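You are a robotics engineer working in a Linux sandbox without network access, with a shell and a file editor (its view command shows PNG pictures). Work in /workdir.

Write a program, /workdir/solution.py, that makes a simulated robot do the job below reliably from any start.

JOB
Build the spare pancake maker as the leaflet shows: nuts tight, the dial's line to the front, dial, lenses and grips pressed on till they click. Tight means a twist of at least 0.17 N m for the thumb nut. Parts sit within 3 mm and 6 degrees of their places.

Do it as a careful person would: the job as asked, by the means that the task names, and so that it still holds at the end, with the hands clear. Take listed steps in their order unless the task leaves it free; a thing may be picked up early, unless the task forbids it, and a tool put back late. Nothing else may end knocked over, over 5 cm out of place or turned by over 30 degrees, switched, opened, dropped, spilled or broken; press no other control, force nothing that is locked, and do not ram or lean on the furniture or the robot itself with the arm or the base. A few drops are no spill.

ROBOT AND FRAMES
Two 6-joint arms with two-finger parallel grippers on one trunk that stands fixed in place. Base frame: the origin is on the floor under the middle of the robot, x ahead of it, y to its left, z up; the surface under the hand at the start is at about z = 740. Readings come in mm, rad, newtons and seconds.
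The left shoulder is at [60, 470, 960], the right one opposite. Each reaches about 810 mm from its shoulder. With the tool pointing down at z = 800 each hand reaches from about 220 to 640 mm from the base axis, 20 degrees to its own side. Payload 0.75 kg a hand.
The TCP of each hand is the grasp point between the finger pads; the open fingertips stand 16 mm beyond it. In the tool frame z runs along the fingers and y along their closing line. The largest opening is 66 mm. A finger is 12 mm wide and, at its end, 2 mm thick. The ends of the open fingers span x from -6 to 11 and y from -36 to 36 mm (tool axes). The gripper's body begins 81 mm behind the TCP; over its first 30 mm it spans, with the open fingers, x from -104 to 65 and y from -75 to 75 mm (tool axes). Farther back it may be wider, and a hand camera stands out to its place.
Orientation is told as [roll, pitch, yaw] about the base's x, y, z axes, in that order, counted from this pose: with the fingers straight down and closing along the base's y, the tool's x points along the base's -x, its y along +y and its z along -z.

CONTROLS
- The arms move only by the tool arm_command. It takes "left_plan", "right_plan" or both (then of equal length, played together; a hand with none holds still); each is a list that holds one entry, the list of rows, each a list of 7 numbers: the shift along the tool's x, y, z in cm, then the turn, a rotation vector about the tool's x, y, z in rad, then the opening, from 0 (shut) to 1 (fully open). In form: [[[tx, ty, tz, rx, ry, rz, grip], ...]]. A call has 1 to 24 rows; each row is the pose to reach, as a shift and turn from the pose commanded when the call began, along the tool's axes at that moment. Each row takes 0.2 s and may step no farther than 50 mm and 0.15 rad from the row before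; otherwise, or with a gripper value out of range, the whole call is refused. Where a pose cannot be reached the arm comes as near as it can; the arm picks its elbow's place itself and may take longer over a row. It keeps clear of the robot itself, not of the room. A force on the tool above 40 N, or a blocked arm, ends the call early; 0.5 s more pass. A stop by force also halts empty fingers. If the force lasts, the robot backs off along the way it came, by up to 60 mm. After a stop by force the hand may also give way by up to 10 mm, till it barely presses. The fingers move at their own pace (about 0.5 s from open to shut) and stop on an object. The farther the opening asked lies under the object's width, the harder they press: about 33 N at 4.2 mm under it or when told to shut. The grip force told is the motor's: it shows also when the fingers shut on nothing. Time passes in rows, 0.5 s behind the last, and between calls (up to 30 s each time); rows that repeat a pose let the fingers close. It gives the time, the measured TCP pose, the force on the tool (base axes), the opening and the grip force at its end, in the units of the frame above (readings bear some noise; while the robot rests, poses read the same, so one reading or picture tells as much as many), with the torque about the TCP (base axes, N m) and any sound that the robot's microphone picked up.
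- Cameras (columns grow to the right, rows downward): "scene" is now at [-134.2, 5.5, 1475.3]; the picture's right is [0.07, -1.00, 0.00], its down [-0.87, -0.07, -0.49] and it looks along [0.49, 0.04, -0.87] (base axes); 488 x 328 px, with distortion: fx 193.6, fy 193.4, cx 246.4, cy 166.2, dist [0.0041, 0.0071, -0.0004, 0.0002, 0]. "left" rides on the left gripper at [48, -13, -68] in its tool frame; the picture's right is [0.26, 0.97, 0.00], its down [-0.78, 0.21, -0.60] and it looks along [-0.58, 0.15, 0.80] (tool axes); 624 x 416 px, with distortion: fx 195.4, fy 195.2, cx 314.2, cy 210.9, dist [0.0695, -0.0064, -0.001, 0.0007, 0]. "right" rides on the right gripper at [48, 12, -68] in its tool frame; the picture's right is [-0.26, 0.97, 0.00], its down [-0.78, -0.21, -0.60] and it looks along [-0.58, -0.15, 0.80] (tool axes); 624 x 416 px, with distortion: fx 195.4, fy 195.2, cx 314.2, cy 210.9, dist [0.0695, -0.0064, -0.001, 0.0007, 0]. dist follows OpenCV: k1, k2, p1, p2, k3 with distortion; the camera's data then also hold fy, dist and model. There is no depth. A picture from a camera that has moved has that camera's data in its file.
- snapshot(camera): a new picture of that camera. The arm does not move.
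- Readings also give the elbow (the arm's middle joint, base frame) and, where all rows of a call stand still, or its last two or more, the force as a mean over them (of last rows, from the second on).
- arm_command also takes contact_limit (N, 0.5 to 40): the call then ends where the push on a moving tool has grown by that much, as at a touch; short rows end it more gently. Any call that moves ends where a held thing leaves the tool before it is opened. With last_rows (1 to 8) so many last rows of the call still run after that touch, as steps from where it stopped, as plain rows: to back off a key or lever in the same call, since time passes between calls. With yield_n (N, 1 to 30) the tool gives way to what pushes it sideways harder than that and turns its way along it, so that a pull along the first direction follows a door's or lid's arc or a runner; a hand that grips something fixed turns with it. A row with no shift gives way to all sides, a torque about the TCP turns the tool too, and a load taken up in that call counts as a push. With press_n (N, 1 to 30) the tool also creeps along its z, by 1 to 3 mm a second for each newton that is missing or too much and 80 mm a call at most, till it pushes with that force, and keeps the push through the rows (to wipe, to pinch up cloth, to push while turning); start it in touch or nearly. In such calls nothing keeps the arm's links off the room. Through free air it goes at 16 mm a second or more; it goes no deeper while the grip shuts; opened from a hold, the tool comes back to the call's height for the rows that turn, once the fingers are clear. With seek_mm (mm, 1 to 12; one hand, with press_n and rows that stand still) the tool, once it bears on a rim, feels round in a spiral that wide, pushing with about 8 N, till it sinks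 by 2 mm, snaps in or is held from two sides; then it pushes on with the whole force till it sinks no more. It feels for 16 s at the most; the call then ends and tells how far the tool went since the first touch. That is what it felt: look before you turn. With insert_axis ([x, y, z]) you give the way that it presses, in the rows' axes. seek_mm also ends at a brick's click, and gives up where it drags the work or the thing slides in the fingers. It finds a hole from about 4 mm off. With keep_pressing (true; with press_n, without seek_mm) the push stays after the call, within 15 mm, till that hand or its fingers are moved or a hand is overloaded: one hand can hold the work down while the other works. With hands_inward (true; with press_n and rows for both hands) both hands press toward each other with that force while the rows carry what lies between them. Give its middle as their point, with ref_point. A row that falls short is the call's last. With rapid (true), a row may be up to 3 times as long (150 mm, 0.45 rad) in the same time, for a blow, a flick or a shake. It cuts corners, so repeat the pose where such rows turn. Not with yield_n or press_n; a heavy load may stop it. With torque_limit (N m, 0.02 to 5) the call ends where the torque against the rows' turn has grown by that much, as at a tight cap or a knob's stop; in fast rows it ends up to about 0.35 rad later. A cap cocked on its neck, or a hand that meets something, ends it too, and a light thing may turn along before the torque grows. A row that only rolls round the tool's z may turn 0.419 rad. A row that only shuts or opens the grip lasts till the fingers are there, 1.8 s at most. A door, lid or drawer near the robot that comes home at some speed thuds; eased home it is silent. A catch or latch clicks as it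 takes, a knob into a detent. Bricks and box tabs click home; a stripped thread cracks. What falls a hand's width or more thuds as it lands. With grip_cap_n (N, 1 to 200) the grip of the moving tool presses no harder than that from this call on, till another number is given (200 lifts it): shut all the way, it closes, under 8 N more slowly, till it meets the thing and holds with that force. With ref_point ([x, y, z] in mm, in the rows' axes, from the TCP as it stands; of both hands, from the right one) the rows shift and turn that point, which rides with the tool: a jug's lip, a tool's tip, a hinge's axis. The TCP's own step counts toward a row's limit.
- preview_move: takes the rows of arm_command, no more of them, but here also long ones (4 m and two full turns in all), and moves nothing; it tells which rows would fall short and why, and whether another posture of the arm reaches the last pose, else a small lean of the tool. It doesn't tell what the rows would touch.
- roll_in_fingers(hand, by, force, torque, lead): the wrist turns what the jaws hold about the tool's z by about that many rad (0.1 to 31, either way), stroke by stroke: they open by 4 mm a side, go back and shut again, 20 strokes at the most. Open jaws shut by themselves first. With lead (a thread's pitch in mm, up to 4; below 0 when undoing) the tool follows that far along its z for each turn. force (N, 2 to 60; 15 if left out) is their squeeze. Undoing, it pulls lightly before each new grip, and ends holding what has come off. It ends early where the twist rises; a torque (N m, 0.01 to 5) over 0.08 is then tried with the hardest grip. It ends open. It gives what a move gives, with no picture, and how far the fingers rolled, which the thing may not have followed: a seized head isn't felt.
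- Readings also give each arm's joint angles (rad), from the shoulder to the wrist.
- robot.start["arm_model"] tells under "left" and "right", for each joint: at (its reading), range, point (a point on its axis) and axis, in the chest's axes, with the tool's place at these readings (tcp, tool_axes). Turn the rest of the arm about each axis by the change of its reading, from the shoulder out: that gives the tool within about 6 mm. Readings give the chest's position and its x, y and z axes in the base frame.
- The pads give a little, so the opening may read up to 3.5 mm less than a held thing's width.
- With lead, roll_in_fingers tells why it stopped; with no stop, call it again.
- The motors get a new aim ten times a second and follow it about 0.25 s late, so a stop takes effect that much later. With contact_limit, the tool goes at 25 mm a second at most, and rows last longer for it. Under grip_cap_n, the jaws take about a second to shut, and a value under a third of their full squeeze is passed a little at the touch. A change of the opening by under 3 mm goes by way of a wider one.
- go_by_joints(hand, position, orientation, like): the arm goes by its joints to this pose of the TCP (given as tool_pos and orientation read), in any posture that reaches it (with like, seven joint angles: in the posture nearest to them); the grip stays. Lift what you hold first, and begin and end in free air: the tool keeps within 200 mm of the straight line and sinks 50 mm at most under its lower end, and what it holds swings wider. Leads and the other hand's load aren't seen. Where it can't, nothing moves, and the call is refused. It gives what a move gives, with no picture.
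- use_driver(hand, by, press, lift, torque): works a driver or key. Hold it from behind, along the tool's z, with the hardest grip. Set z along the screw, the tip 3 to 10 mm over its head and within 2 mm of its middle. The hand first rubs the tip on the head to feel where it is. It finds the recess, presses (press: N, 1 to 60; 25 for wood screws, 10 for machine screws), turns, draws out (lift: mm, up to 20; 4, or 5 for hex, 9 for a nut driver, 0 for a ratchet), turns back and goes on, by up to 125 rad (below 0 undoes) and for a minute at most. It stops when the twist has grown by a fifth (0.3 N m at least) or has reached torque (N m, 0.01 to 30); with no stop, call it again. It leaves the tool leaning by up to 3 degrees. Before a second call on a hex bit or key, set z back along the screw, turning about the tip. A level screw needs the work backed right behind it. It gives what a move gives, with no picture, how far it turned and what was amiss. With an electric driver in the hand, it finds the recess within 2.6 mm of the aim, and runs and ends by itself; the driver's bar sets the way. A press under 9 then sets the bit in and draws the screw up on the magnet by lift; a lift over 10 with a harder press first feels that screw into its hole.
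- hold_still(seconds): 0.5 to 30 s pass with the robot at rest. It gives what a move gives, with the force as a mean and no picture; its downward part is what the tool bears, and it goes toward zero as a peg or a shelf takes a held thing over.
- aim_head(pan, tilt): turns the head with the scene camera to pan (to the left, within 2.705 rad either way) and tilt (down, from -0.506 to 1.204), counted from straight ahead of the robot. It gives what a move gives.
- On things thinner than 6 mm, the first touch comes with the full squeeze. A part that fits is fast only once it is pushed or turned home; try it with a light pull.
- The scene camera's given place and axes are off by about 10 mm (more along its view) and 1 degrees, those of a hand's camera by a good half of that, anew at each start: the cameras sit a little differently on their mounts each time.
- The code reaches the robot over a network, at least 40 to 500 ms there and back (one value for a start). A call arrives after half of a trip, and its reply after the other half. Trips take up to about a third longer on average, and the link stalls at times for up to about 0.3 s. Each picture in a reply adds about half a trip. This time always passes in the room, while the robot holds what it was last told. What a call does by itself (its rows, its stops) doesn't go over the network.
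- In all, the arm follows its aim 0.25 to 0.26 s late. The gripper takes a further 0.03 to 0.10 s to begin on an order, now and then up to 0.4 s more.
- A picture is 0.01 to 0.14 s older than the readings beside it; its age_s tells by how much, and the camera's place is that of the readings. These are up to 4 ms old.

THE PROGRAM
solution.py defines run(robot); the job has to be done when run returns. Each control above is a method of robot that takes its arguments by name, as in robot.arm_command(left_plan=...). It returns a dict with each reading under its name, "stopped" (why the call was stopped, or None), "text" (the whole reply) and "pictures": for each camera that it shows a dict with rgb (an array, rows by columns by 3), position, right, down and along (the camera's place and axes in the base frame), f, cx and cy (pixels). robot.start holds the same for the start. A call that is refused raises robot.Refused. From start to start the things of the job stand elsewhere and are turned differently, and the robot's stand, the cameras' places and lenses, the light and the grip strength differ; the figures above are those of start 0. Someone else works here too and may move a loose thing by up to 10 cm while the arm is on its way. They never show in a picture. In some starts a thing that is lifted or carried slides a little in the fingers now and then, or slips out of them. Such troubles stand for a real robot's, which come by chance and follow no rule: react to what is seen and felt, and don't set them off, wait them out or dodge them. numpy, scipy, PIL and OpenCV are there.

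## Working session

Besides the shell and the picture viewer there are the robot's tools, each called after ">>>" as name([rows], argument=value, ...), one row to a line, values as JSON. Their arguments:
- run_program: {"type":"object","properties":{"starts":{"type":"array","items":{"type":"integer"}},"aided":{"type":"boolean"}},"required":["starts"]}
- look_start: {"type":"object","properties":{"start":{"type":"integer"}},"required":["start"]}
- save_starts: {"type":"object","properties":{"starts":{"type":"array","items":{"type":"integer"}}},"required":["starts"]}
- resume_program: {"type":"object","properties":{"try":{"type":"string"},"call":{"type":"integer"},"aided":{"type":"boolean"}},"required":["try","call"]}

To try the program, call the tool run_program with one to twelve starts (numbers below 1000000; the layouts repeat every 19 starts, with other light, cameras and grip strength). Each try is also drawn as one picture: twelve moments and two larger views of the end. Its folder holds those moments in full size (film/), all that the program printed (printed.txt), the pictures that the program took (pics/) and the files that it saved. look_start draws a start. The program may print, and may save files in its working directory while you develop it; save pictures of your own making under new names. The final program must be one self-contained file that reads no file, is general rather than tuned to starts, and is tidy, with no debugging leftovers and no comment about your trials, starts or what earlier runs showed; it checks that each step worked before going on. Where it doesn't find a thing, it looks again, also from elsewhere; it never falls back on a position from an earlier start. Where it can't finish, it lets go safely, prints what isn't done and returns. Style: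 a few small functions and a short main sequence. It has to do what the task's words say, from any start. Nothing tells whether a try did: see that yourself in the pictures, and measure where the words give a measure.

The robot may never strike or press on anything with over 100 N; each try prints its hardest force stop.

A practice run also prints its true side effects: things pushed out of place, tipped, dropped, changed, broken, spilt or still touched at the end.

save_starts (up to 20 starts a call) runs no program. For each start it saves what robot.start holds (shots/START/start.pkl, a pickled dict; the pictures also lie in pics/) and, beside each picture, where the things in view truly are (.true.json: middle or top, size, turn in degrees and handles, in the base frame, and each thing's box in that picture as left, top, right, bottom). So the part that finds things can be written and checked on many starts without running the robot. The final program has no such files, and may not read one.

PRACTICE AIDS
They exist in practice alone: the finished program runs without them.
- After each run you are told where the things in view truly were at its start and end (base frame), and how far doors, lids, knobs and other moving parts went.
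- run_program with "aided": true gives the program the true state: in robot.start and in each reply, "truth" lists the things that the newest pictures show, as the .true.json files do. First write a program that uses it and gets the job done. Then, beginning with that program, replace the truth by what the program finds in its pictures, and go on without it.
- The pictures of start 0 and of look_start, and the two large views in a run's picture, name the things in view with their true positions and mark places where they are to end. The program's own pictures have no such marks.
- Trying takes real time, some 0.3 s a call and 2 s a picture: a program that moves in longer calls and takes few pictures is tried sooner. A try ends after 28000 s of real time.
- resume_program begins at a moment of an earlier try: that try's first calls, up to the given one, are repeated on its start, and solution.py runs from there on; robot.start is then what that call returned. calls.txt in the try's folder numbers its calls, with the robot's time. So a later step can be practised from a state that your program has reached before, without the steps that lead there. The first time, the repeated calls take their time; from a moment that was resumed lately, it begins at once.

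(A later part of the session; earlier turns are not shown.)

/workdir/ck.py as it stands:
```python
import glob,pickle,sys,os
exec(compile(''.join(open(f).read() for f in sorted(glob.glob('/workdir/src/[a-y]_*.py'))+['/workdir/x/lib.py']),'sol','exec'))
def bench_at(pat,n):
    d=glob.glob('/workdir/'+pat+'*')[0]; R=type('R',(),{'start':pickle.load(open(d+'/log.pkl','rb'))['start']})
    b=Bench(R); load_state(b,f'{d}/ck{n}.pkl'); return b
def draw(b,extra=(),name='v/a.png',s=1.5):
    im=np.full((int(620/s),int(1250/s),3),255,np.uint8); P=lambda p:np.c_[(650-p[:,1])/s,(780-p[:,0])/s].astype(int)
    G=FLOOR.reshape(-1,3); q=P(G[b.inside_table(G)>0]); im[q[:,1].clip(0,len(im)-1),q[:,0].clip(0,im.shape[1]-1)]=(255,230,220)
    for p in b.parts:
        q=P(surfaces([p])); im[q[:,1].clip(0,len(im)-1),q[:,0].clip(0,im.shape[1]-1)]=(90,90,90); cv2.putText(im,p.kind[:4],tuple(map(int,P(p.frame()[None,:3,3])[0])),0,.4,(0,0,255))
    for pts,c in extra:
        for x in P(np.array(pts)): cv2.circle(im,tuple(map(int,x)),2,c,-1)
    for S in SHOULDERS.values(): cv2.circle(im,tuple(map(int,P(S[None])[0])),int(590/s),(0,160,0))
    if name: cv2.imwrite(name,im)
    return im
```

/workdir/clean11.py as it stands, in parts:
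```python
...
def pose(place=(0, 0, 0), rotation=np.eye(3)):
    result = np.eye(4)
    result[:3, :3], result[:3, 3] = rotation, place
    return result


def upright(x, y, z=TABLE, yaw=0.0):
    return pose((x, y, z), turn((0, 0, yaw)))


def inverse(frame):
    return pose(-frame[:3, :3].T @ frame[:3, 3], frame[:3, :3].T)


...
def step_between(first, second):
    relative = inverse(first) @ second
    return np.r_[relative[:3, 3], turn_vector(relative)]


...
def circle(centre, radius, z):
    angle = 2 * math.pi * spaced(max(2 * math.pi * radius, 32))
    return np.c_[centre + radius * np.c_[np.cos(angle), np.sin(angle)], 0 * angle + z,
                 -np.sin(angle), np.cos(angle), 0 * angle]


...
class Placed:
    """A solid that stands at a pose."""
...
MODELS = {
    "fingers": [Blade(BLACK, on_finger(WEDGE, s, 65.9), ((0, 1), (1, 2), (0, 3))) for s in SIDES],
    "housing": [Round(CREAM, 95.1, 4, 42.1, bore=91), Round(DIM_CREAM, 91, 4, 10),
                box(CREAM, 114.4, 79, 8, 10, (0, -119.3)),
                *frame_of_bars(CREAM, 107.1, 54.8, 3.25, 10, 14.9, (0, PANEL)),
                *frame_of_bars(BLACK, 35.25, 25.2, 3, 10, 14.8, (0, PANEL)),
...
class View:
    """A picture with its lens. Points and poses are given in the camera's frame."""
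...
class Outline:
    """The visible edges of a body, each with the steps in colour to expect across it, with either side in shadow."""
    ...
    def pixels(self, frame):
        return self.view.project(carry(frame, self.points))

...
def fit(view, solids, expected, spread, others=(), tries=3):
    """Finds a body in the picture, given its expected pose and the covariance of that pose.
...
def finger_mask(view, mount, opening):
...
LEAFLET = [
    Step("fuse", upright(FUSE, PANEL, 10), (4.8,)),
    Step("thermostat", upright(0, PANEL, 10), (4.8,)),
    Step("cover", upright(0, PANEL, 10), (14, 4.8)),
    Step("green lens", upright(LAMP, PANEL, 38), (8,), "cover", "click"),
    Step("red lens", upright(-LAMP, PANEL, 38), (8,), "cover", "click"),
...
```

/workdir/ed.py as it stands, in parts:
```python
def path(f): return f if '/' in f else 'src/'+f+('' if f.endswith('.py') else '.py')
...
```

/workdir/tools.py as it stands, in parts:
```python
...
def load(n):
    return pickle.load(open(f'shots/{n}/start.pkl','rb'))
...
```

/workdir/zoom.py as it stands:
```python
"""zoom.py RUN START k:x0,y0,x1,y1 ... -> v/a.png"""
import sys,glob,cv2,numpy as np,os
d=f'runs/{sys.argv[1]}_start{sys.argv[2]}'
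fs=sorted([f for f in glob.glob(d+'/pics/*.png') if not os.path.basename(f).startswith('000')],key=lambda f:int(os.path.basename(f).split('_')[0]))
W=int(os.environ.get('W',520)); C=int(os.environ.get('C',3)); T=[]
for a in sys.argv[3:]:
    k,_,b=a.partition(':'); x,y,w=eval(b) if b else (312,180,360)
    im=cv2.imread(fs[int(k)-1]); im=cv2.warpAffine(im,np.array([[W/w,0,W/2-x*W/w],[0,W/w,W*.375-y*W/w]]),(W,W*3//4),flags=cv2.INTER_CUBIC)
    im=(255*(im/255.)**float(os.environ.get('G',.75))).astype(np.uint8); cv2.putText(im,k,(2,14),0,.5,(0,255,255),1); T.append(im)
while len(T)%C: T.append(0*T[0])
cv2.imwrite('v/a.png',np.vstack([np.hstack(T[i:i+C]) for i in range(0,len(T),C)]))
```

View /workdir/v/a.png

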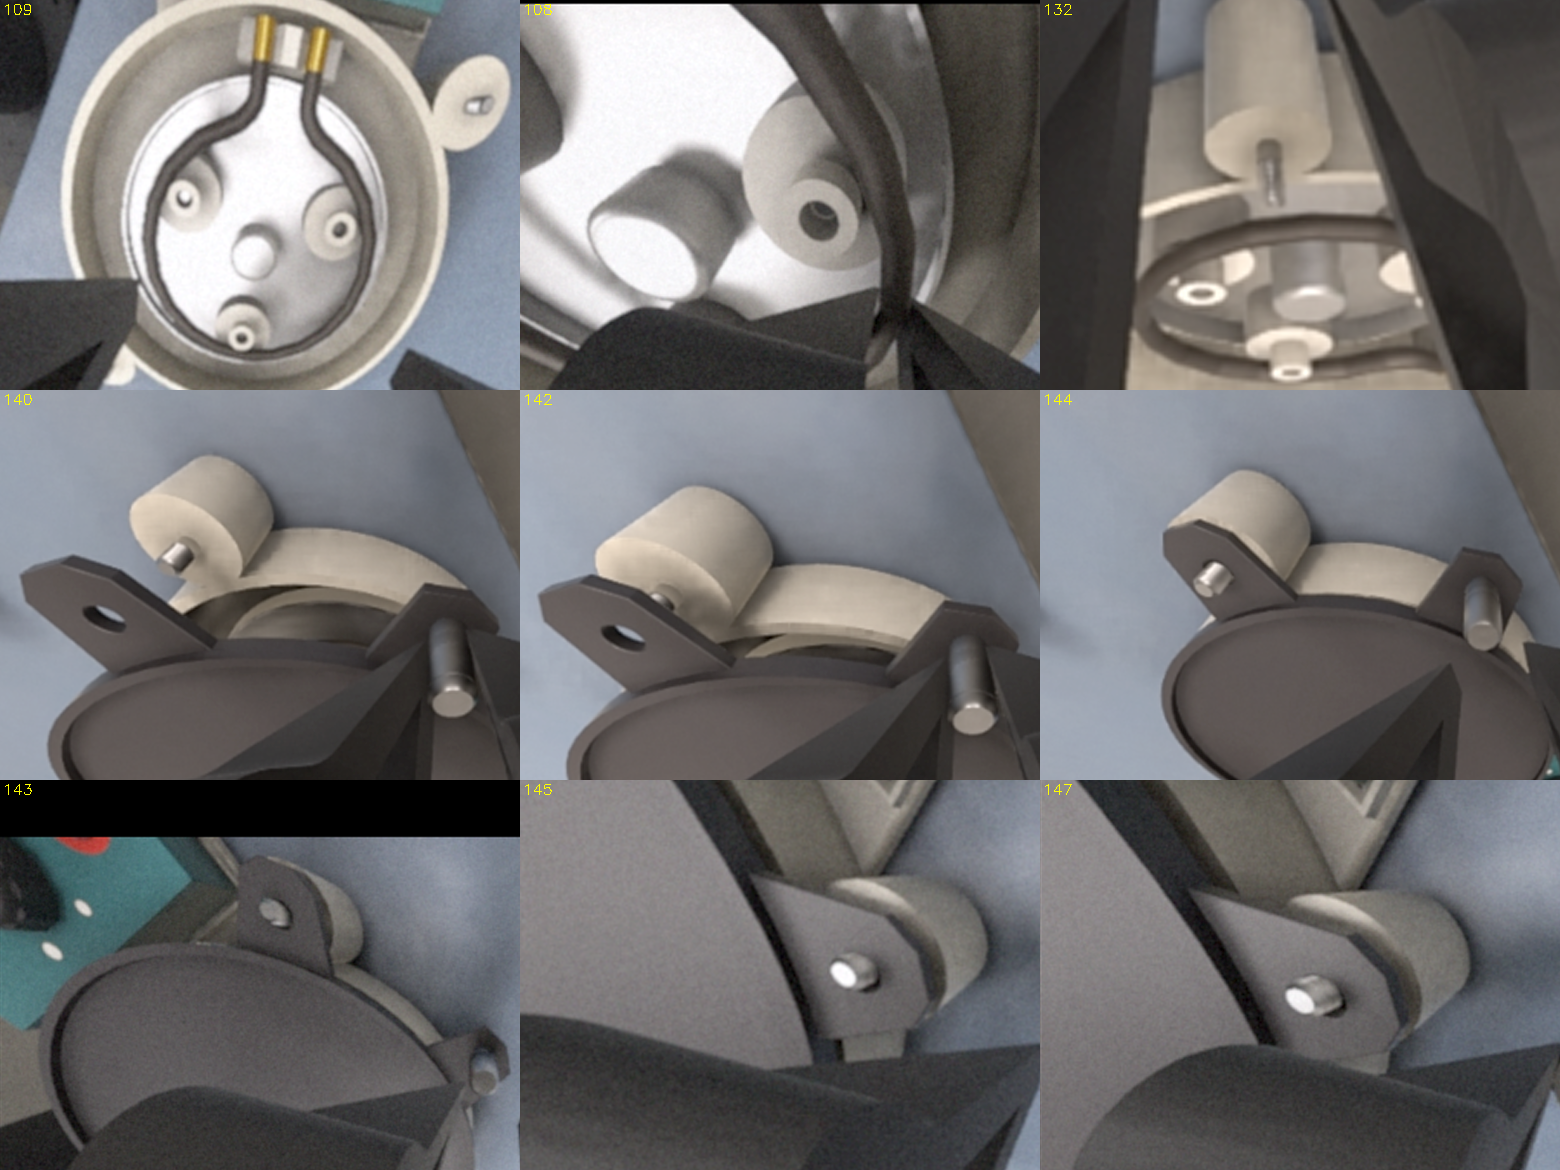

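```bash
cd /workdir; export OMP_NUM_THREADS=1; cat > off.py <<'E'
from ck import *
import json
def pics(run,st):
    d=f'/workdir/runs/{run}_start{st}'
    return sorted([f for f in glob.glob(d+'/pics/*.png') if not os.path.basename(f).startswith('000')],key=lambda f:int(os.path.basename(f).split('_')[0]))
def view(run,st,k,opening=66):
    f=pics(run,st)[k-1]; P=json.load(open(f[:-3]+'json')); P['rgb']=cv2.imread(f)[...,::-1]; V=View(P); V.raw=P['rgb']
    s=1 if 'right' in f else -1
    M=pose((48,12.5*s,-68),np.array([[-.26*s,.97,0],[-.78,-.21*s,-.6],[-.58,-.15*s,.8]]).T); V.hidden=finger_mask(V,M,opening); return V
def wide(V,solids,F,sig,others=(),n=3):
    f=None
    for k in range(n):
        g=fit(V,solids,F,np.diag(np.square(np.array(sig)/(1+k))),others,8)
        if f is None or g.quality>=f.quality-.02: f=g; F=f.frame
    return f
def overlay(V,items,x,y,w,W=700):
    im=cv2.warpAffine(np.ascontiguousarray(V.raw[...,::-1]),np.array([[W/w,0,W/2-x*W/w],[0,W/w,W*.375-y*W/w]]),(W,W*3//4),flags=cv2.INTER_CUBIC)
    for solids,F,c,others in items:
        for p in Outline(V,solids,F,others).pixels(F): cv2.circle(im,(int((p[0]-x)*W/w+W/2),int((p[1]-y)*W/w+W*.375)),1,c,-1)
    return im
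E
cat > t54.py <<'E'
from off import *
ims=[]
for k,op,crop in ((109,66,(315,105,260)),(132,28,(335,270,160))):
    V=view('028',92,k,op); best=None
    solids=MODELS['housing']+[Placed(s,st.seat) for st in LEAFLET[:6] for s in MODELS[st.kind]]
    oth=lambda H:[(MODELS[st.kind],H@st.seat) for st in LEAFLET[6:11]]
    for dx in (-20,0,20):
      for dy in (-20,0,20):
        F=inverse(V.told)@upright(375+dx,160+dy,740,np.radians(-146))
        f=wide(V,solids,F,(8,8,8,.03,.03,.08),oth(F))
        if best is None or f.quality>best.quality: best=f
    H=best.frame; print(k,'housing',best.quality,(V.told@H)[:3,3]); items=[(solids,H,(0,255,0),oth(H))]
    for st in LEAFLET[6:11]:
        O=[(solids,H)]+[(MODELS[o.kind],H@o.seat) for o in LEAFLET[6:11] if o is not st]
        f=wide(V,MODELS[st.kind],H@st.seat,(.7,.7,4,.02,.02,.02),O); print(' ',st.kind,round(f.quality,2),step_between(H@st.seat,f.frame)*(1,1,1,57,57,57)); items.append((MODELS[st.kind],H@st.seat,(0,0,255),O))
    ims.append(overlay(V,items,*crop,780))
cv2.imwrite('v/a.png',np.hstack(ims))
E
python t54.py
```

```text
109 housing 0.7382949195381233 [417.5 181.2 735.7]
  shield 0.66 [-0.7 -0.7 -4.1  0.1 -0.9 -0. ]
  insulator 0.76 [ 0.1 -0.  -0.2  1.1 -0.1  0. ]
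  insulator 0.81 [-0.2 -0.2 -0.4  0.6 -0.5 -0. ]
  insulator 0.68 [-0.1  0.  -0.8 -0.  -0.3  0. ]
  element 0.84 [-1.9 -0.4  0.1  0.3 -0.1  1.4]
132 housing 0.6352371397420079 [407.5 159.1 743. ]
  shield 0.67 [-0.9  1.1  0.7 -0.9  0.3 -0. ]
  insulator 0.81 [-0.9  0.7  1.  -0.2  0.4  0. ]
  insulator 0.87 [-1.7  1.8  1.6 -1.2 -0.1 -0. ]
  insulator 0.61 [-1.7  1.5  1.7 -1.7 -0.5  0. ]
  element 0.81 [-1.6  2.1  1.9 -0.2  0.1  0.2]
```

View /workdir/v/a.png

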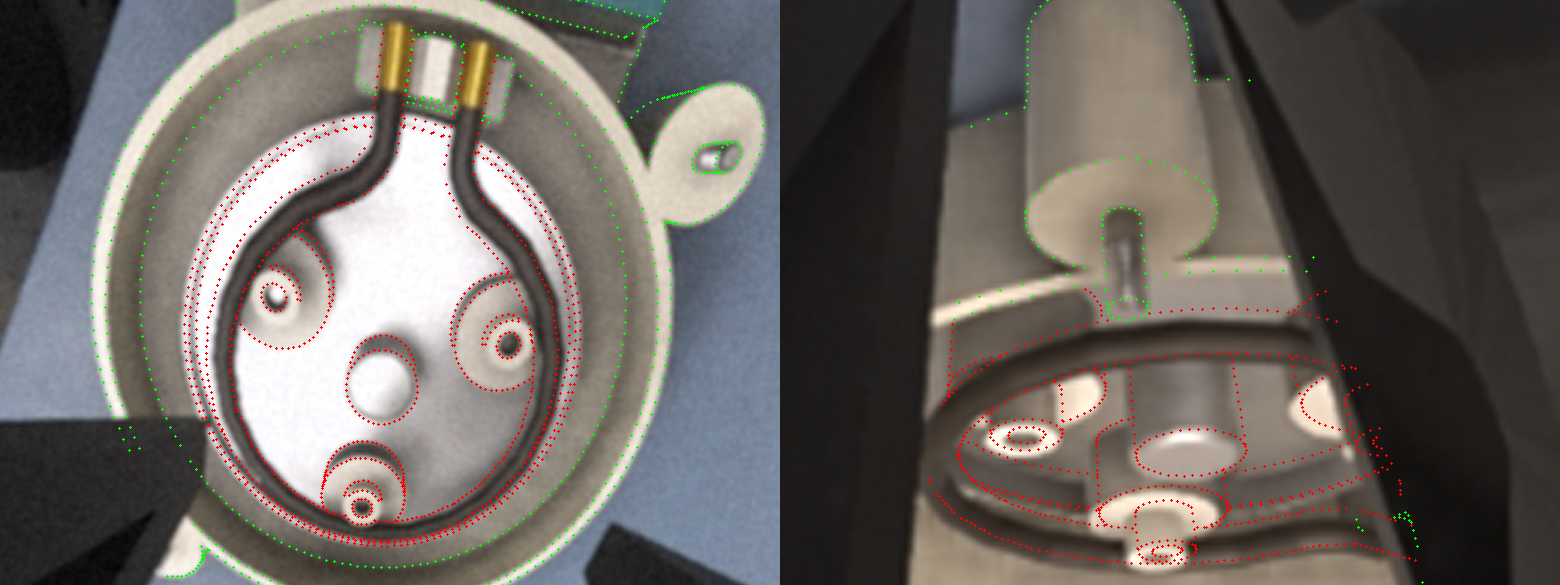

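```bash
cd /workdir; for s in 87 90 91; do echo $s; python - $s <<'E'
import sys,glob,os
d=f'runs/028_start{sys.argv[1]}'
fs=sorted([f for f in glob.glob(d+'/pics/*.png') if not os.path.basename(f).startswith('000')],key=lambda f:int(os.path.basename(f).split('_')[0]))
sn=[l.split() for l in open(d+'/calls.txt') if 'snapshot' in l]
print([k+1 for k in range(len(sn)-1) if int(sn[k+1][0])==int(sn[k][0])+1], len(sn))
E
done
```

```text
87
[142, 144, 146, 148, 156, 158, 160, 162] 214
90
[143, 145, 147, 149, 157, 159, 161, 163] 208
91
[123, 125, 127, 129, 137, 139, 141, 143] 195
```

```bash
cd /workdir; export CROP="(60,0,560,330)" W=300 C=5; O=v/a1.png python sheet.py 028 87 146,147,148,149,150,151,152,153,162,163; O=v/a2.png python sheet.py 028 90 147,148,149,150,151,152,153,154,163,164;  O=v/a3.png python sheet.py 028 91 127,128,129,130,131,132,133,134,143,144; python -c "
import cv2,numpy as np
im=np.vstack([cv2.imread(f'v/a{k}.png') for k in (1,2,3)]); cv2.imwrite('v/a.png',(255*(im/255.)**.75).astype(np.uint8))"
```

```text
214 214
208 208
195 195
```

View /workdir/v/a.png

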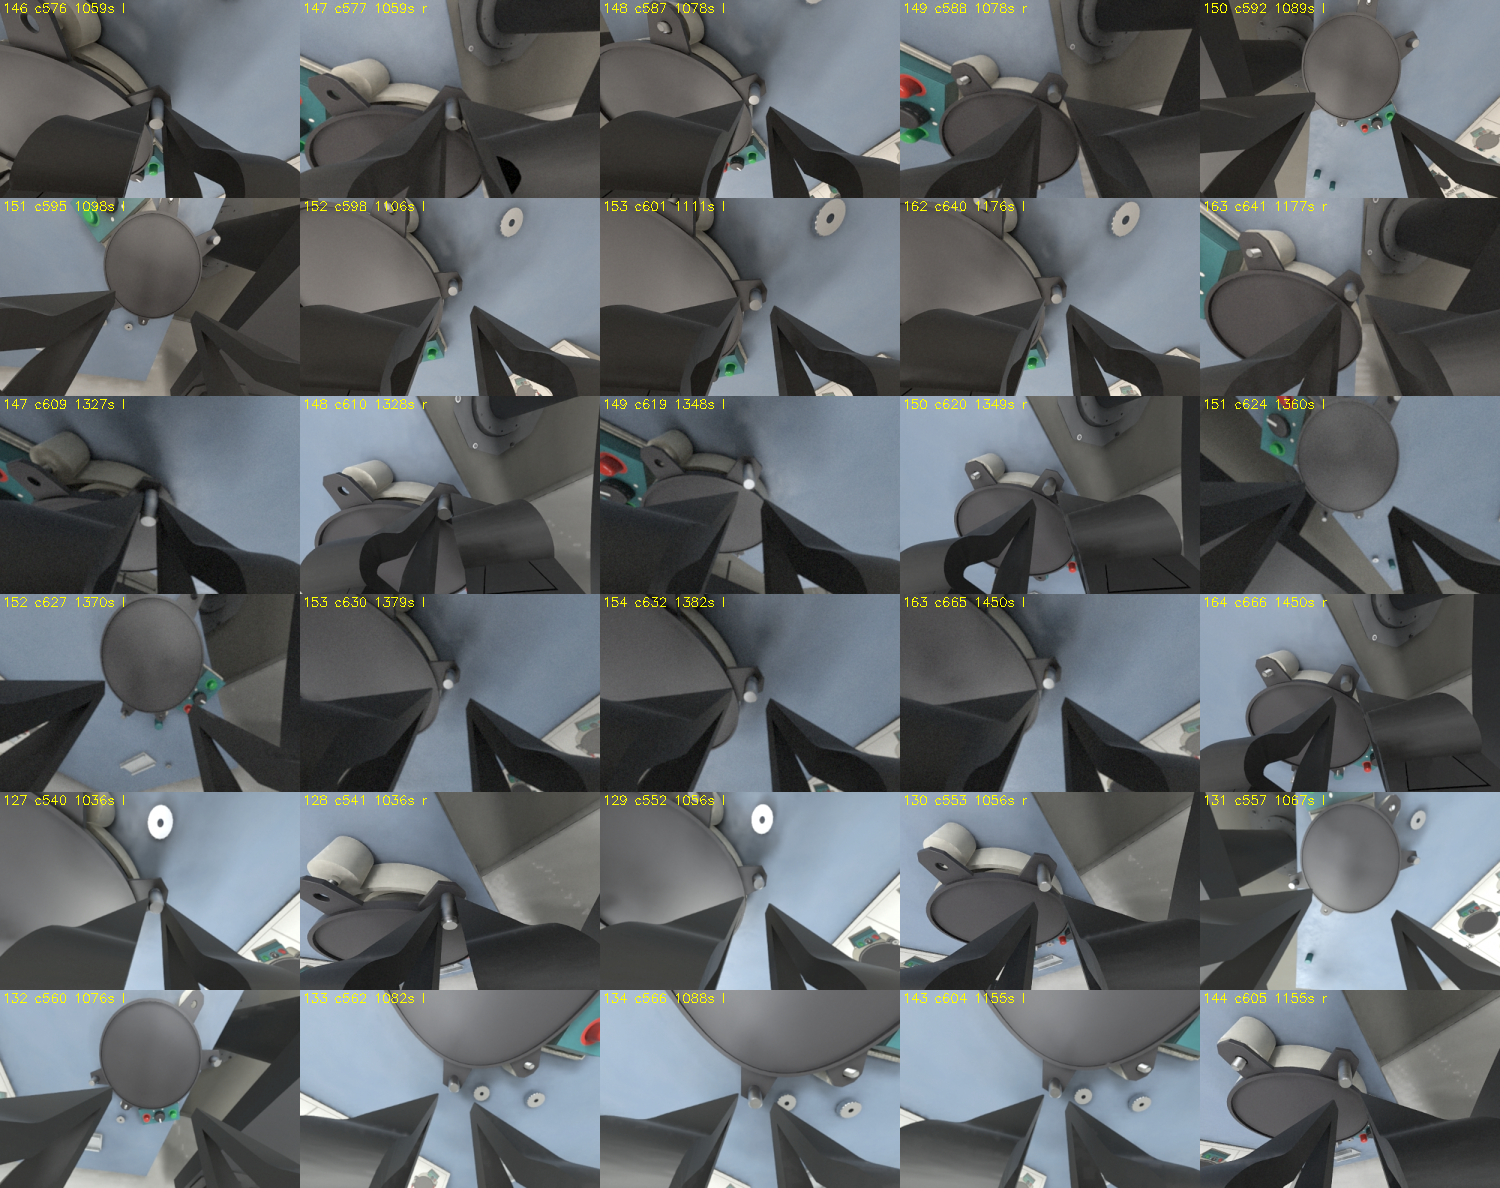

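```bash
cd /workdir; export W=390 C=4 G=0.6; python zoom.py 028 87 146:150,50,220 147:140,140,220 148:170,50,160 149:150,125,160; cp v/a.png v/a1.png; python zoom.py 028 90 147:140,120,220 148:150,140,220 149:165,110,160 150:190,125,160; cp v/a.png v/a2.png; python zoom.py 028 91 127:200,50,220 128:130,150,220 129:200,50,160 130:130,110,160; cp v/a.png v/a3.png;  python zoom.py 028 92 141:170,50,220 142:130,130,220 143:170,50,160 144:150,115,160; cp v/a.png v/a4.png; python -c "
import cv2,numpy as np
cv2.imwrite('v/a.png',np.vstack([cv2.imread(f'v/a{k}.png') for k in (1,2,3,4)]))"; grep -h "FINAL plate" runs/027*/trace.txt | cut -c1-160; sed -n '/== fit_part (.plate/,/FINAL plate/p' runs/027_start62/trace.txt | grep -v "  see\|held" | cut -c1-190
```

```text
[538 p128 1050s] FINAL plate [0.4 0.2 0.1] [-0. -0. 0.3] truth (([ 0.4, -0.6, 42. ]), 180, 0) wall 1548 cpu 106
[457 p108 898s] FINAL plate [-0.4 -0.2 0. ] [-0. 0.1 -0.2] truth (([-0.4, -0.6, 42. ]), 0, 0) wall 1375 cpu 102
[663 p154 1271s] FINAL plate [0.5 0.4 0.2] [-0. 0. 0.] truth (([-0.2, 0.6, 42. ]), 0, 0) wall 1868 cpu 127
[512 p116 980s] FINAL plate [-0.4 0.2 0.2] [-0.1 0. -0.2] truth (([ 0.2, 0.4, 42. ]), 179, 0) wall 1533 cpu 113
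[538 p127 996s] FINAL plate [-0.3 -0.8 0.1] [-0. 0. 0.1] truth (([-0.7, -0.2, 42. ]), 180, 0) wall 1571 cpu 106
[503 p116 911s] FINAL plate [0.4 0. 0.1] [ 0.1 -0. -0.3] truth (([ 0.6, -0.2, 42. ]), 0, 0) wall 1442 cpu 115
[477 p113 864s] FINAL plate [-1.1 -0.7 0.1] [-0. 0. -0.4] truth (([ 0.2, -0.4, 41. ]), -180, 1) wall 1390 cpu 102
[485 p109 1081s] FINAL plate [-0.2 0.3 -0.2] [-0. 0.1 -0.3] truth (([ 0.7, -0.7, 42. ]), 0, 0) wall 1658 cpu 100
[523 p126 1083s] FINAL plate [ 0.5 -0.1 0.2] [-0.1 -0.1 0.1] truth (([ 0.3, -0.6, 42. ]), 0, 0) wall 1610 cpu 108
[483 p118 924s] FINAL plate [ 0.8 0.4 -0. ] [-0. 0. 0.2] truth (([ 1.3, -0.4, 42. ]), 0, 0) wall 1424 cpu 102
[620 p142 1188s] == fit_part ('plate', 'left', 6.0, ([ 398.3, -162.9, 740. ]), '->', ([ 0., 0., 42.]), 'lean', 14) ('plate', 'right', 1.7, ([ 398.3, -162.9, 740. ]), '->', ([ 0., 0., 42.]), 
[620 p142 1188s] - pick
[620 p142 1188s] - grasp
[620 p142 1188s] - park
[624 p143 1199s] see plate ok q=0.66 n=408 chi=7 [ 2. -1.4 2.1] [0.3 0. 0.2]
[626 p143 1203s] settle 2 [ 4.6 1.3 -22.5] -> [ 0.1 -0.9 1.6] [-0.5 0. 0.1] bias [ 1. -7.2 -1.9 -0.6 -0.2 1.1]
[627 p144 1203s] see plate ok q=0.61 n=382 chi=2 [ 1. -0.2 0.5] [ 0.1 -0.1 0. ]
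[627 p144 1203s] settle 0 [-0.4 -0.3 -0.1] -> [-0.4 -0.3 -0.1] [-0.4 0.1 0.2] bias [ 1. -7.2 -1.9 -0.6 -0.2 1.1]
[632 p144 1212s] settle 4 [-0.3 1.7 -2.9] -> [-0.4 1. -0.6] [0. 0.2 0.1] bias [ 1. -6.5 4.2 -0. -0.5 0.1]
[633 p144 1214s] opening 11.2
[633 p144 1214s] - grasp
[636 p145 1221s] see plate ok q=0.77 n=508 chi=11 [ 6.6 -0.2 0.8] [-0.2 0. 0.2]
[638 p145 1225s] settle 2 [ -0.8 3.8 -28.5] -> [-0.6 -0.1 1. ] [ 0. 0.2 -0.1] bias [-0.1 -3. 2.6 1.9 1.8 0.5]
[639 p146 1225s] see plate ok q=0.74 n=508 chi=2 [1. 0.2 0.6] [ 0. 0. -0.1]
[639 p146 1225s] settle 0 [-0.8 -0.3 -0.5] -> [-0.8 -0.3 -0.5] [-0. 0.2 -0.2] bias [-0.1 -3. 2.6 1.9 1.8 0.5]
[641 p146 1229s] settle 1 [ 1.3 0. -0.9] -> [-0.6 -0.4 0.2] [-0.1 0.1 -0. ] bias [-0.1 -2.4 2. 0.7 0.4 2.2]
[642 p146 1231s] opening 11.2
[645 p148 1233s] see plate ok q=0.56 n=204 chi=5 [-1.1 0.6 1. ] [-0.4 0.2 0. ]
[645 p148 1233s] see plate ok q=0.71 n=245 chi=5 [ 0.5 0.1 -0.9] [0.3 0.1 0.1]
[645 p148 1233s] in hand [ 0.7 -0.3 0.4 -0.1 0.2 0.2] 11.2
[645 p148 1233s] in hand [ 0.1 -0.1 -0.3 -0.3 0.3 -0.2] 11.2
[645 p148 1233s] - lower
[648 p148 1247s] - check_view
[650 p150 1247s] see plate ok q=0.57 n=207 chi=7 [-3.1 0.5 -0.4] [ 0.4 -0.1 -0.1]
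[650 p150 1247s] see plate ok q=0.79 n=244 chi=3 [ 0. 0.7 -0.1] [ 0.2 -0.1 0.3]
[650 p150 1247s] see housing ok q=0.54 n=777 chi=2 [ 0.1 -0.8 -0.4] [0.1 0.1 0.3]
[650 p150 1247s] see housing ok q=0.77 n=273 chi=5 [ 0.8 -0.6 0.3] [-0. -0.2 -0.2]
[650 p150 1247s] at [-2.6 2.3 86.2] 180.0 0.8 truth (([-2.4, 2.9, 84. ]), 0, 1)
[652 p150 1254s] settle 2 [ -3.3 0.8 -26.2] -> [0.3 0.4 0.2] [ 0.3 -0.1 0.3] bias [-0.3 -5.6 6.7 5. -1.6 3.4] [-0.8 -2.4 2.6 -1. -2.5 1.2]
[652 p150 1254s] - check_view
[654 p152 1254s] see plate ok q=0.52 n=203 chi=2 [-0.3 -0.4 -0.3] [-0.3 -0.2 -0.1]
[654 p152 1254s] see plate ok q=0.75 n=246 chi=1 [0.4 0.3 0.1] [-0. -0. 0.1]
[654 p152 1254s] see housing ok q=0.55 n=547 chi=1 [-0.1 0.1 -0. ] [0. 0. 0.2]
[654 p152 1254s] see housing ok q=0.82 n=149 chi=2 [ 0.5 -0.2 -0. ] [ 0.1 -0.1 -0.1]
[654 p152 1254s] at [ 0.1 0.5 59.8] 179.7 0.5 truth (([-0.2, 0.6, 58. ]), 0, 1)
[654 p152 1254s] settle 0 [-0.1 0.4 -0.3] -> [-0.1 0.4 -0.3] [0.5 0.2 0.3] bias [-0.3 -5.6 6.7 5. -1.6 3.4] [-0.8 -2.4 2.6 -1. -2.5 1.2]
[655 p152 1260s] TAP [0.6 0.1 3. ]
[658 p152 1266s] TAP [0.3 0.3 0.3]
[658 p152 1266s] - let_go
[661 p152 1271s] - check_view
[663 p154 1271s] see housing ok q=0.56 n=546 chi=1 [ 0.4 -0.7 -0.2] [ 0. -0. 0.]
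[663 p154 1271s] see housing ok q=0.77 n=247 chi=3 [-0.9 0.2 -0.6] [-0. 0. -0.2]
[663 p154 1271s] see plate ok q=0.59 n=367 chi=1 [ 0.2 0. -0.9] [-0.9 0.1 -0.1]
[663 p154 1271s] see plate ok q=0.77 n=417 chi=5 [-0. -0.2 -0.2] [0.4 0.3 0.1]
[663 p154 1271s] see plate ok q=0.58 n=368 chi=2 [0.5 0.4 0.3] [-0. 0. 0.]
[663 p154 1271s] FINAL plate [0.5 0.4 0.2] [-0. 0. 0.] truth (([-0.2, 0.6, 42. ]), 0, 0) wall 1868 cpu 127
```

View /workdir/v/a.png

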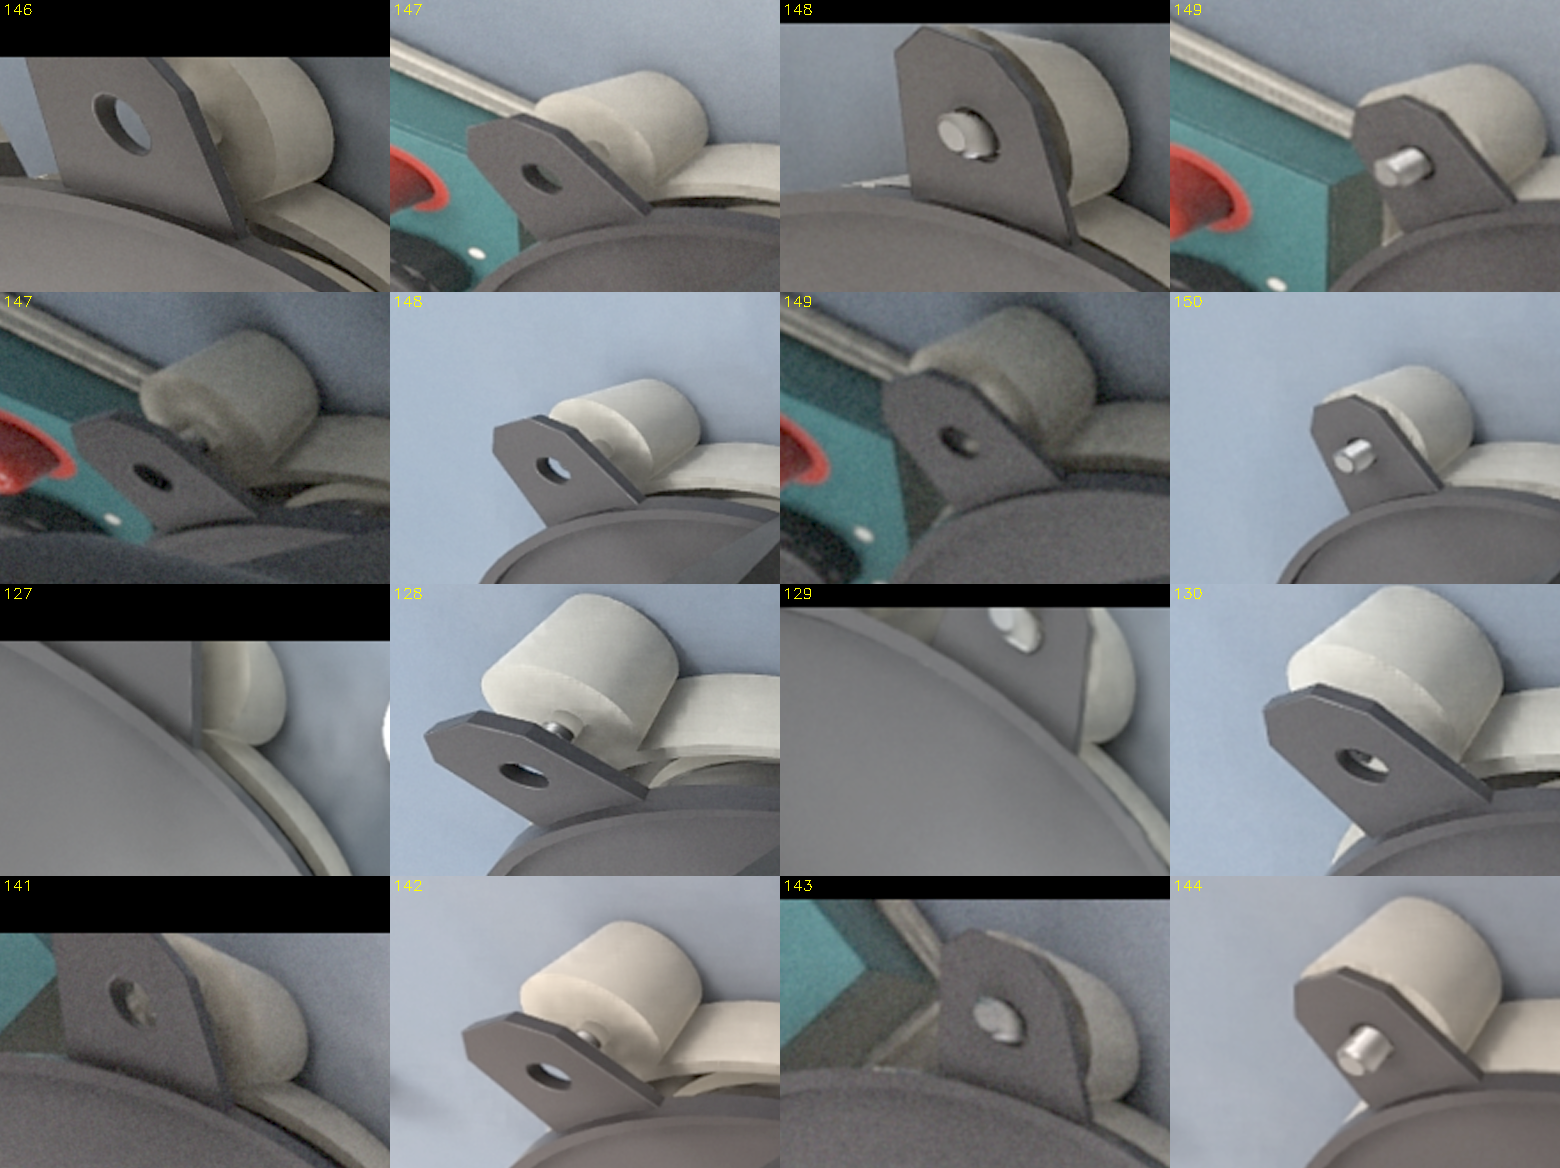

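```bash
cd /workdir; grep -n go_by runs/028_start85/calls.txt | head; grep snapshot runs/028_start85/calls.txt | awk '$2>700 && $2<1150 {printf "%d:c%d ", NR, $1}'; unset W C CROP; python sheet.py 028 85 93 122
```

```text
1:1 1.6 s go_by_joints
2:2 3.6 s go_by_joints
409:409 789.1 s go_by_joints
91:c369 92:c373 93:c375 94:c378 95:c380 96:c386 97:c389 98:c395 99:c399 100:c401 101:c405 102:c411 103:c413 104:c417 105:c419 106:c423 107:c425 108:c428 109:c432 110:c434 111:c437 112:c441 113:c443 114:c447 115:c449 116:c453 117:c457 118:c461 119:c463 120:c465 121:c469 122:c473 123:c475 124:c479 125:c481 126:c483 127:c485 128:c488 129:c493 130:c497 131:c501 132:c505 133:c509 134:c513 135:c517 136:c521 137:c525 138:c529 139:c533 140:c535 141:c540 142:c543 143:c547 283 283
```

View /workdir/v/a.png

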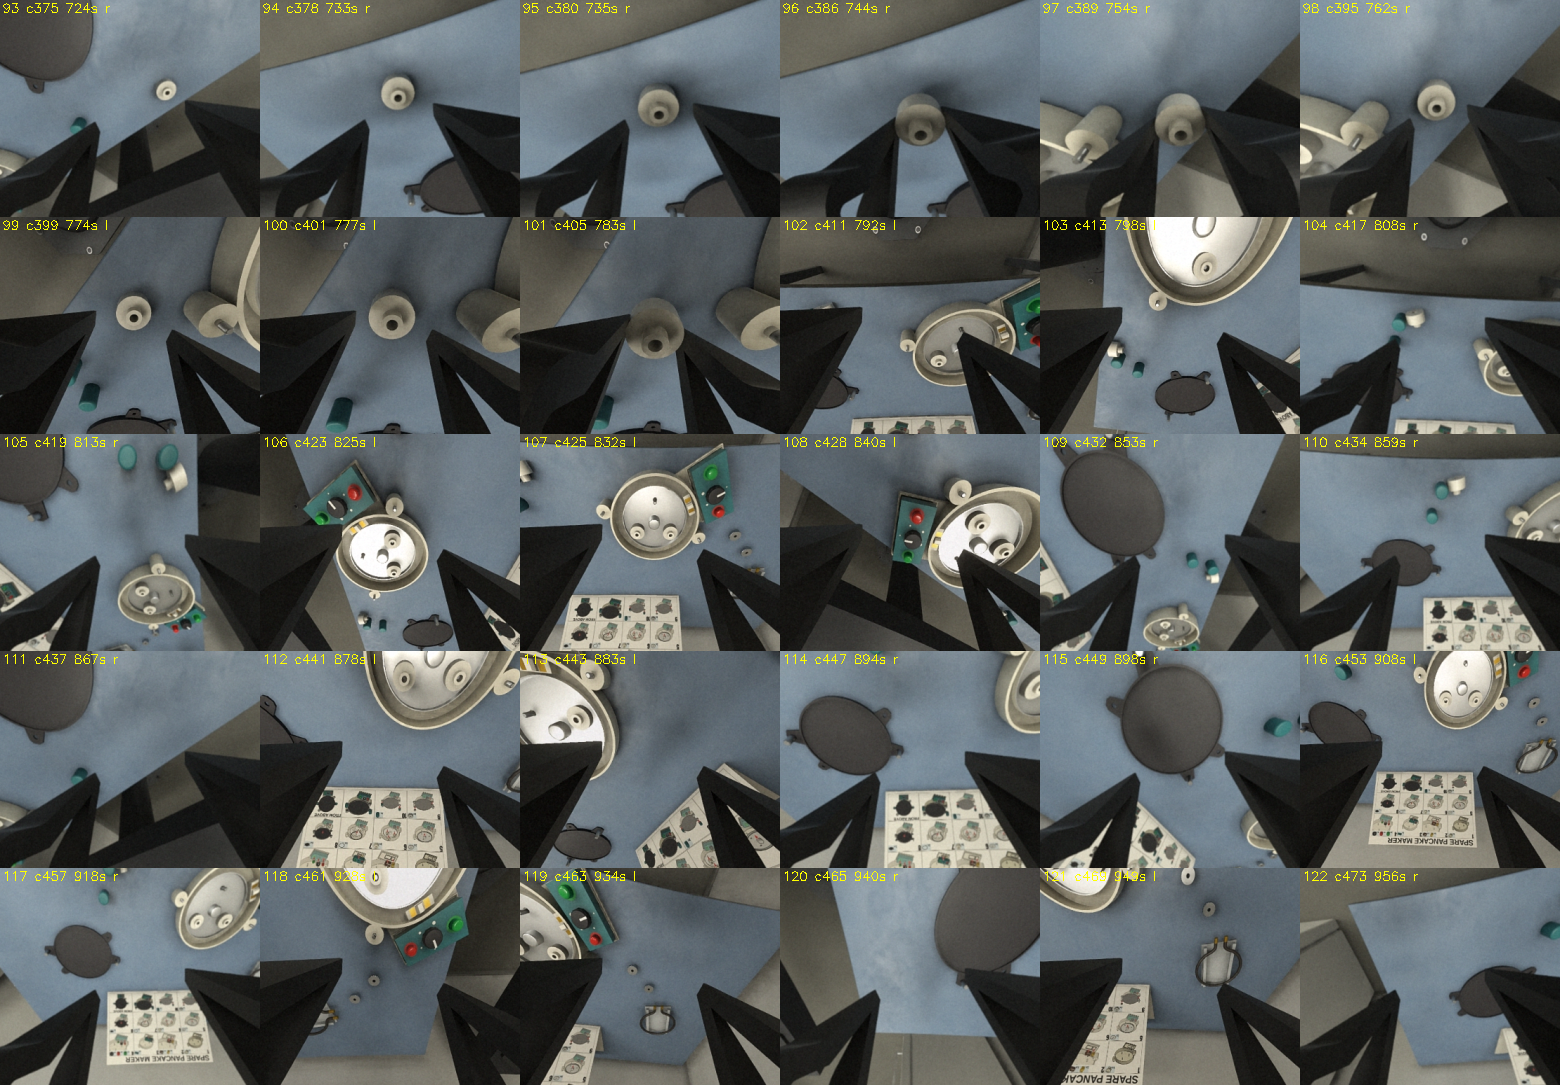

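```bash
cd /workdir; for s in 76 79 80 91 92; do echo -n "$s: "; awk '/snapshot/{n++} /go_by/ && $1>2 {printf "c%d(%ds,after pic %d) ", $1,$2,n}' runs/028_start$s/calls.txt; echo; done; grep -l "left the tool" runs/*/trace.txt | while read f; do echo $f $(grep "left the tool" $f | grep -c TROUBLE) $(grep "left the tool" $f | grep TROUBLE | sed 's/.*\[//' | cut -c1-110 | head -3); done
```

```text
76: c680(1550s,after pic 148) c841(1910s,after pic 166) c964(2114s,after pic 171) c1091(2325s,after pic 176) c1141(2412s,after pic 179) 
79: c349(747s,after pic 86) c633(1381s,after pic 141) c759(1668s,after pic 158) 
80: c573(1139s,after pic 119) c715(1427s,after pic 136) c765(1495s,after pic 139) 
91: c346(675s,after pic 80) c786(1494s,after pic 161) c841(1573s,after pic 164) c1119(2024s,after pic 184) 
92: c97(207s,after pic 26) c735(1366s,after pic 160) c770(1432s,after pic 164) c843(1556s,after pic 171) c968(1810s,after pic 187) 
runs/019_start10/trace.txt 1 'run', 'advance', 'fit_part', 'pick', 'rise', 'move', 'play']
runs/020_start0/trace.txt 1 'run', 'advance', 'fit_part', 'lower', 'travel', 'move', 'play']
runs/024_start39/trace.txt 2 'work', 'advance', 'screw_down', 'tighten', 'shut', 'play'] 'work', 'advance', 'screw_down', 'tighten', 'shut', 'play']
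runs/024_start41/trace.txt 1 'work', 'advance', 'screw_down', 'tighten', 'roll', 'play']
runs/024_start43/trace.txt 1 'work', 'advance', 'fit_part', 'pick', 'rise', 'move', 'play']
runs/024_start46/trace.txt 0
runs/024_start53/trace.txt 2 'work', 'advance', 'fit_part', 'pick', 'rise', 'move', 'play'] 'work', 'advance', 'screw_down', 'tighten', 'roll', 'play']
runs/027_start69/trace.txt 0
```

```bash
cd /workdir; export W=260 C=6; O=v/a1.png python sheet.py 028 79 84,85,86,87,88,89; O=v/a2.png python sheet.py 028 91 78,79,80,81,82,83;  O=v/a3.png python sheet.py 028 92 24,25,26,27,28,29; O=v/a4.png python sheet.py 028 80 117,118,119,120,121,122; O=v/a5.png python sheet.py 028 76 146,147,148,149,150,151; python -c "
import cv2,numpy as np
im=np.vstack([cv2.imread(f'v/a{k}.png') for k in (1,2,3,4,5)]); cv2.imwrite('v/a.png',(255*(im/255.)**.8).astype(np.uint8))"; for r in 024_start43 024_start53 020_start0; do grep -B4 -A3 "TROUBLE.*left the tool" runs/$r/trace.txt | head -8 | cut -c1-170; done
```

```text
169 169
195 195
198 198
155 155
190 190
[84 p26 211s] settle 0 [ 1.2 0.6 -2.1] -> [ 1.2 0.6 -2.1] [ 0. -0.2 0.2] bias [ 1.1 0. -0.7 2.5 0.5 -4. ]
[86 p26 216s] settle 1 [ 2.6 -0.9 0.6] -> [0. 0.2 0.1] [-0.1 -0.3 0. ] bias [ 1. 0.4 -3.1 2.8 -0.9 -2.5]
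[87 p26 218s] opening 53.1
[88 p26 220s] < arm_command ['stopped in row 7 (left hand): the held thing left the tool; the commanded pose is now the measured one'] stopped in row 7 (left hand): the h
[88 p26 220s] !!!! TROUBLE an arm halted: stopped in row 7 (left hand): the held thing left the tool; the commanded pose is now the measured one ['work', 'advance', 'fit_
[88 p26 220s] truth []
[93 p27 229s] see shield ok q=0.65 n=455 chi=1 [ 1. 2.8 -0.6] [0.2 0. 0. ]
[93 p27 229s] see dial ok q=0.71 n=98 chi=0 [-0.1 -0.2 -0.1] [ 0. -0. -0.3]
[485 p110 986s] settle 1 [ 0.2 0. -6.2] -> [ 0.2 0.2 -0.6] [-0.1 -0.1 0. ] bias [-0.9 -2.2 7.2 0.5 -0.5 0.8]
[487 p110 989s] settle 1 [3. 2.5 2.4] -> [-0.2 -0.2 -0.3] [-0.1 -0. 0.1] bias [-0.7 -0.4 1.4 1.1 0.7 0.5]
[488 p110 991s] opening 11.2
[489 p110 994s] < arm_command ['stopped in row 8 (right hand): the held thing left the tool; the commanded pose is now the measured one'] stopped in row 8 (right hand): t
[489 p110 994s] !!!! TROUBLE an arm halted: stopped in row 8 (right hand): the held thing left the tool; the commanded pose is now the measured one ['work', 'advance', 'f
[489 p110 994s] truth []
[493 p110 999s] - put_down
[496 p112 1003s] see plate ok q=0.55 n=205 chi=20 [ 1.1 -3.2 -1.2] [-2.6 0.3 1.4]
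[320 p73 567s] in hand [ 0.5 0.4 0.4 0.2 -0.2 0.1] 11.3
[320 p73 567s] in hand [-1. 0.3 -0.3 0.3 0.3 0.2] 11.3
[320 p73 567s] - lower
[325 p73 592s] < arm_command ['stopped in row 9 (right hand): the held thing left the tool; the commanded pose is now the measured one'] stopped in row 9 (right hand): th
[325 p73 592s] !!!! TROUBLE an arm halted: stopped in row 9 (right hand): the held thing left the tool; the commanded pose is now the measured one ['run', 'advance', 'fit
[325 p73 592s] Traceback (most recent call last):
 File "solution.py", line 1924, in run
 try: tweak(spy,G); main(spy)
```

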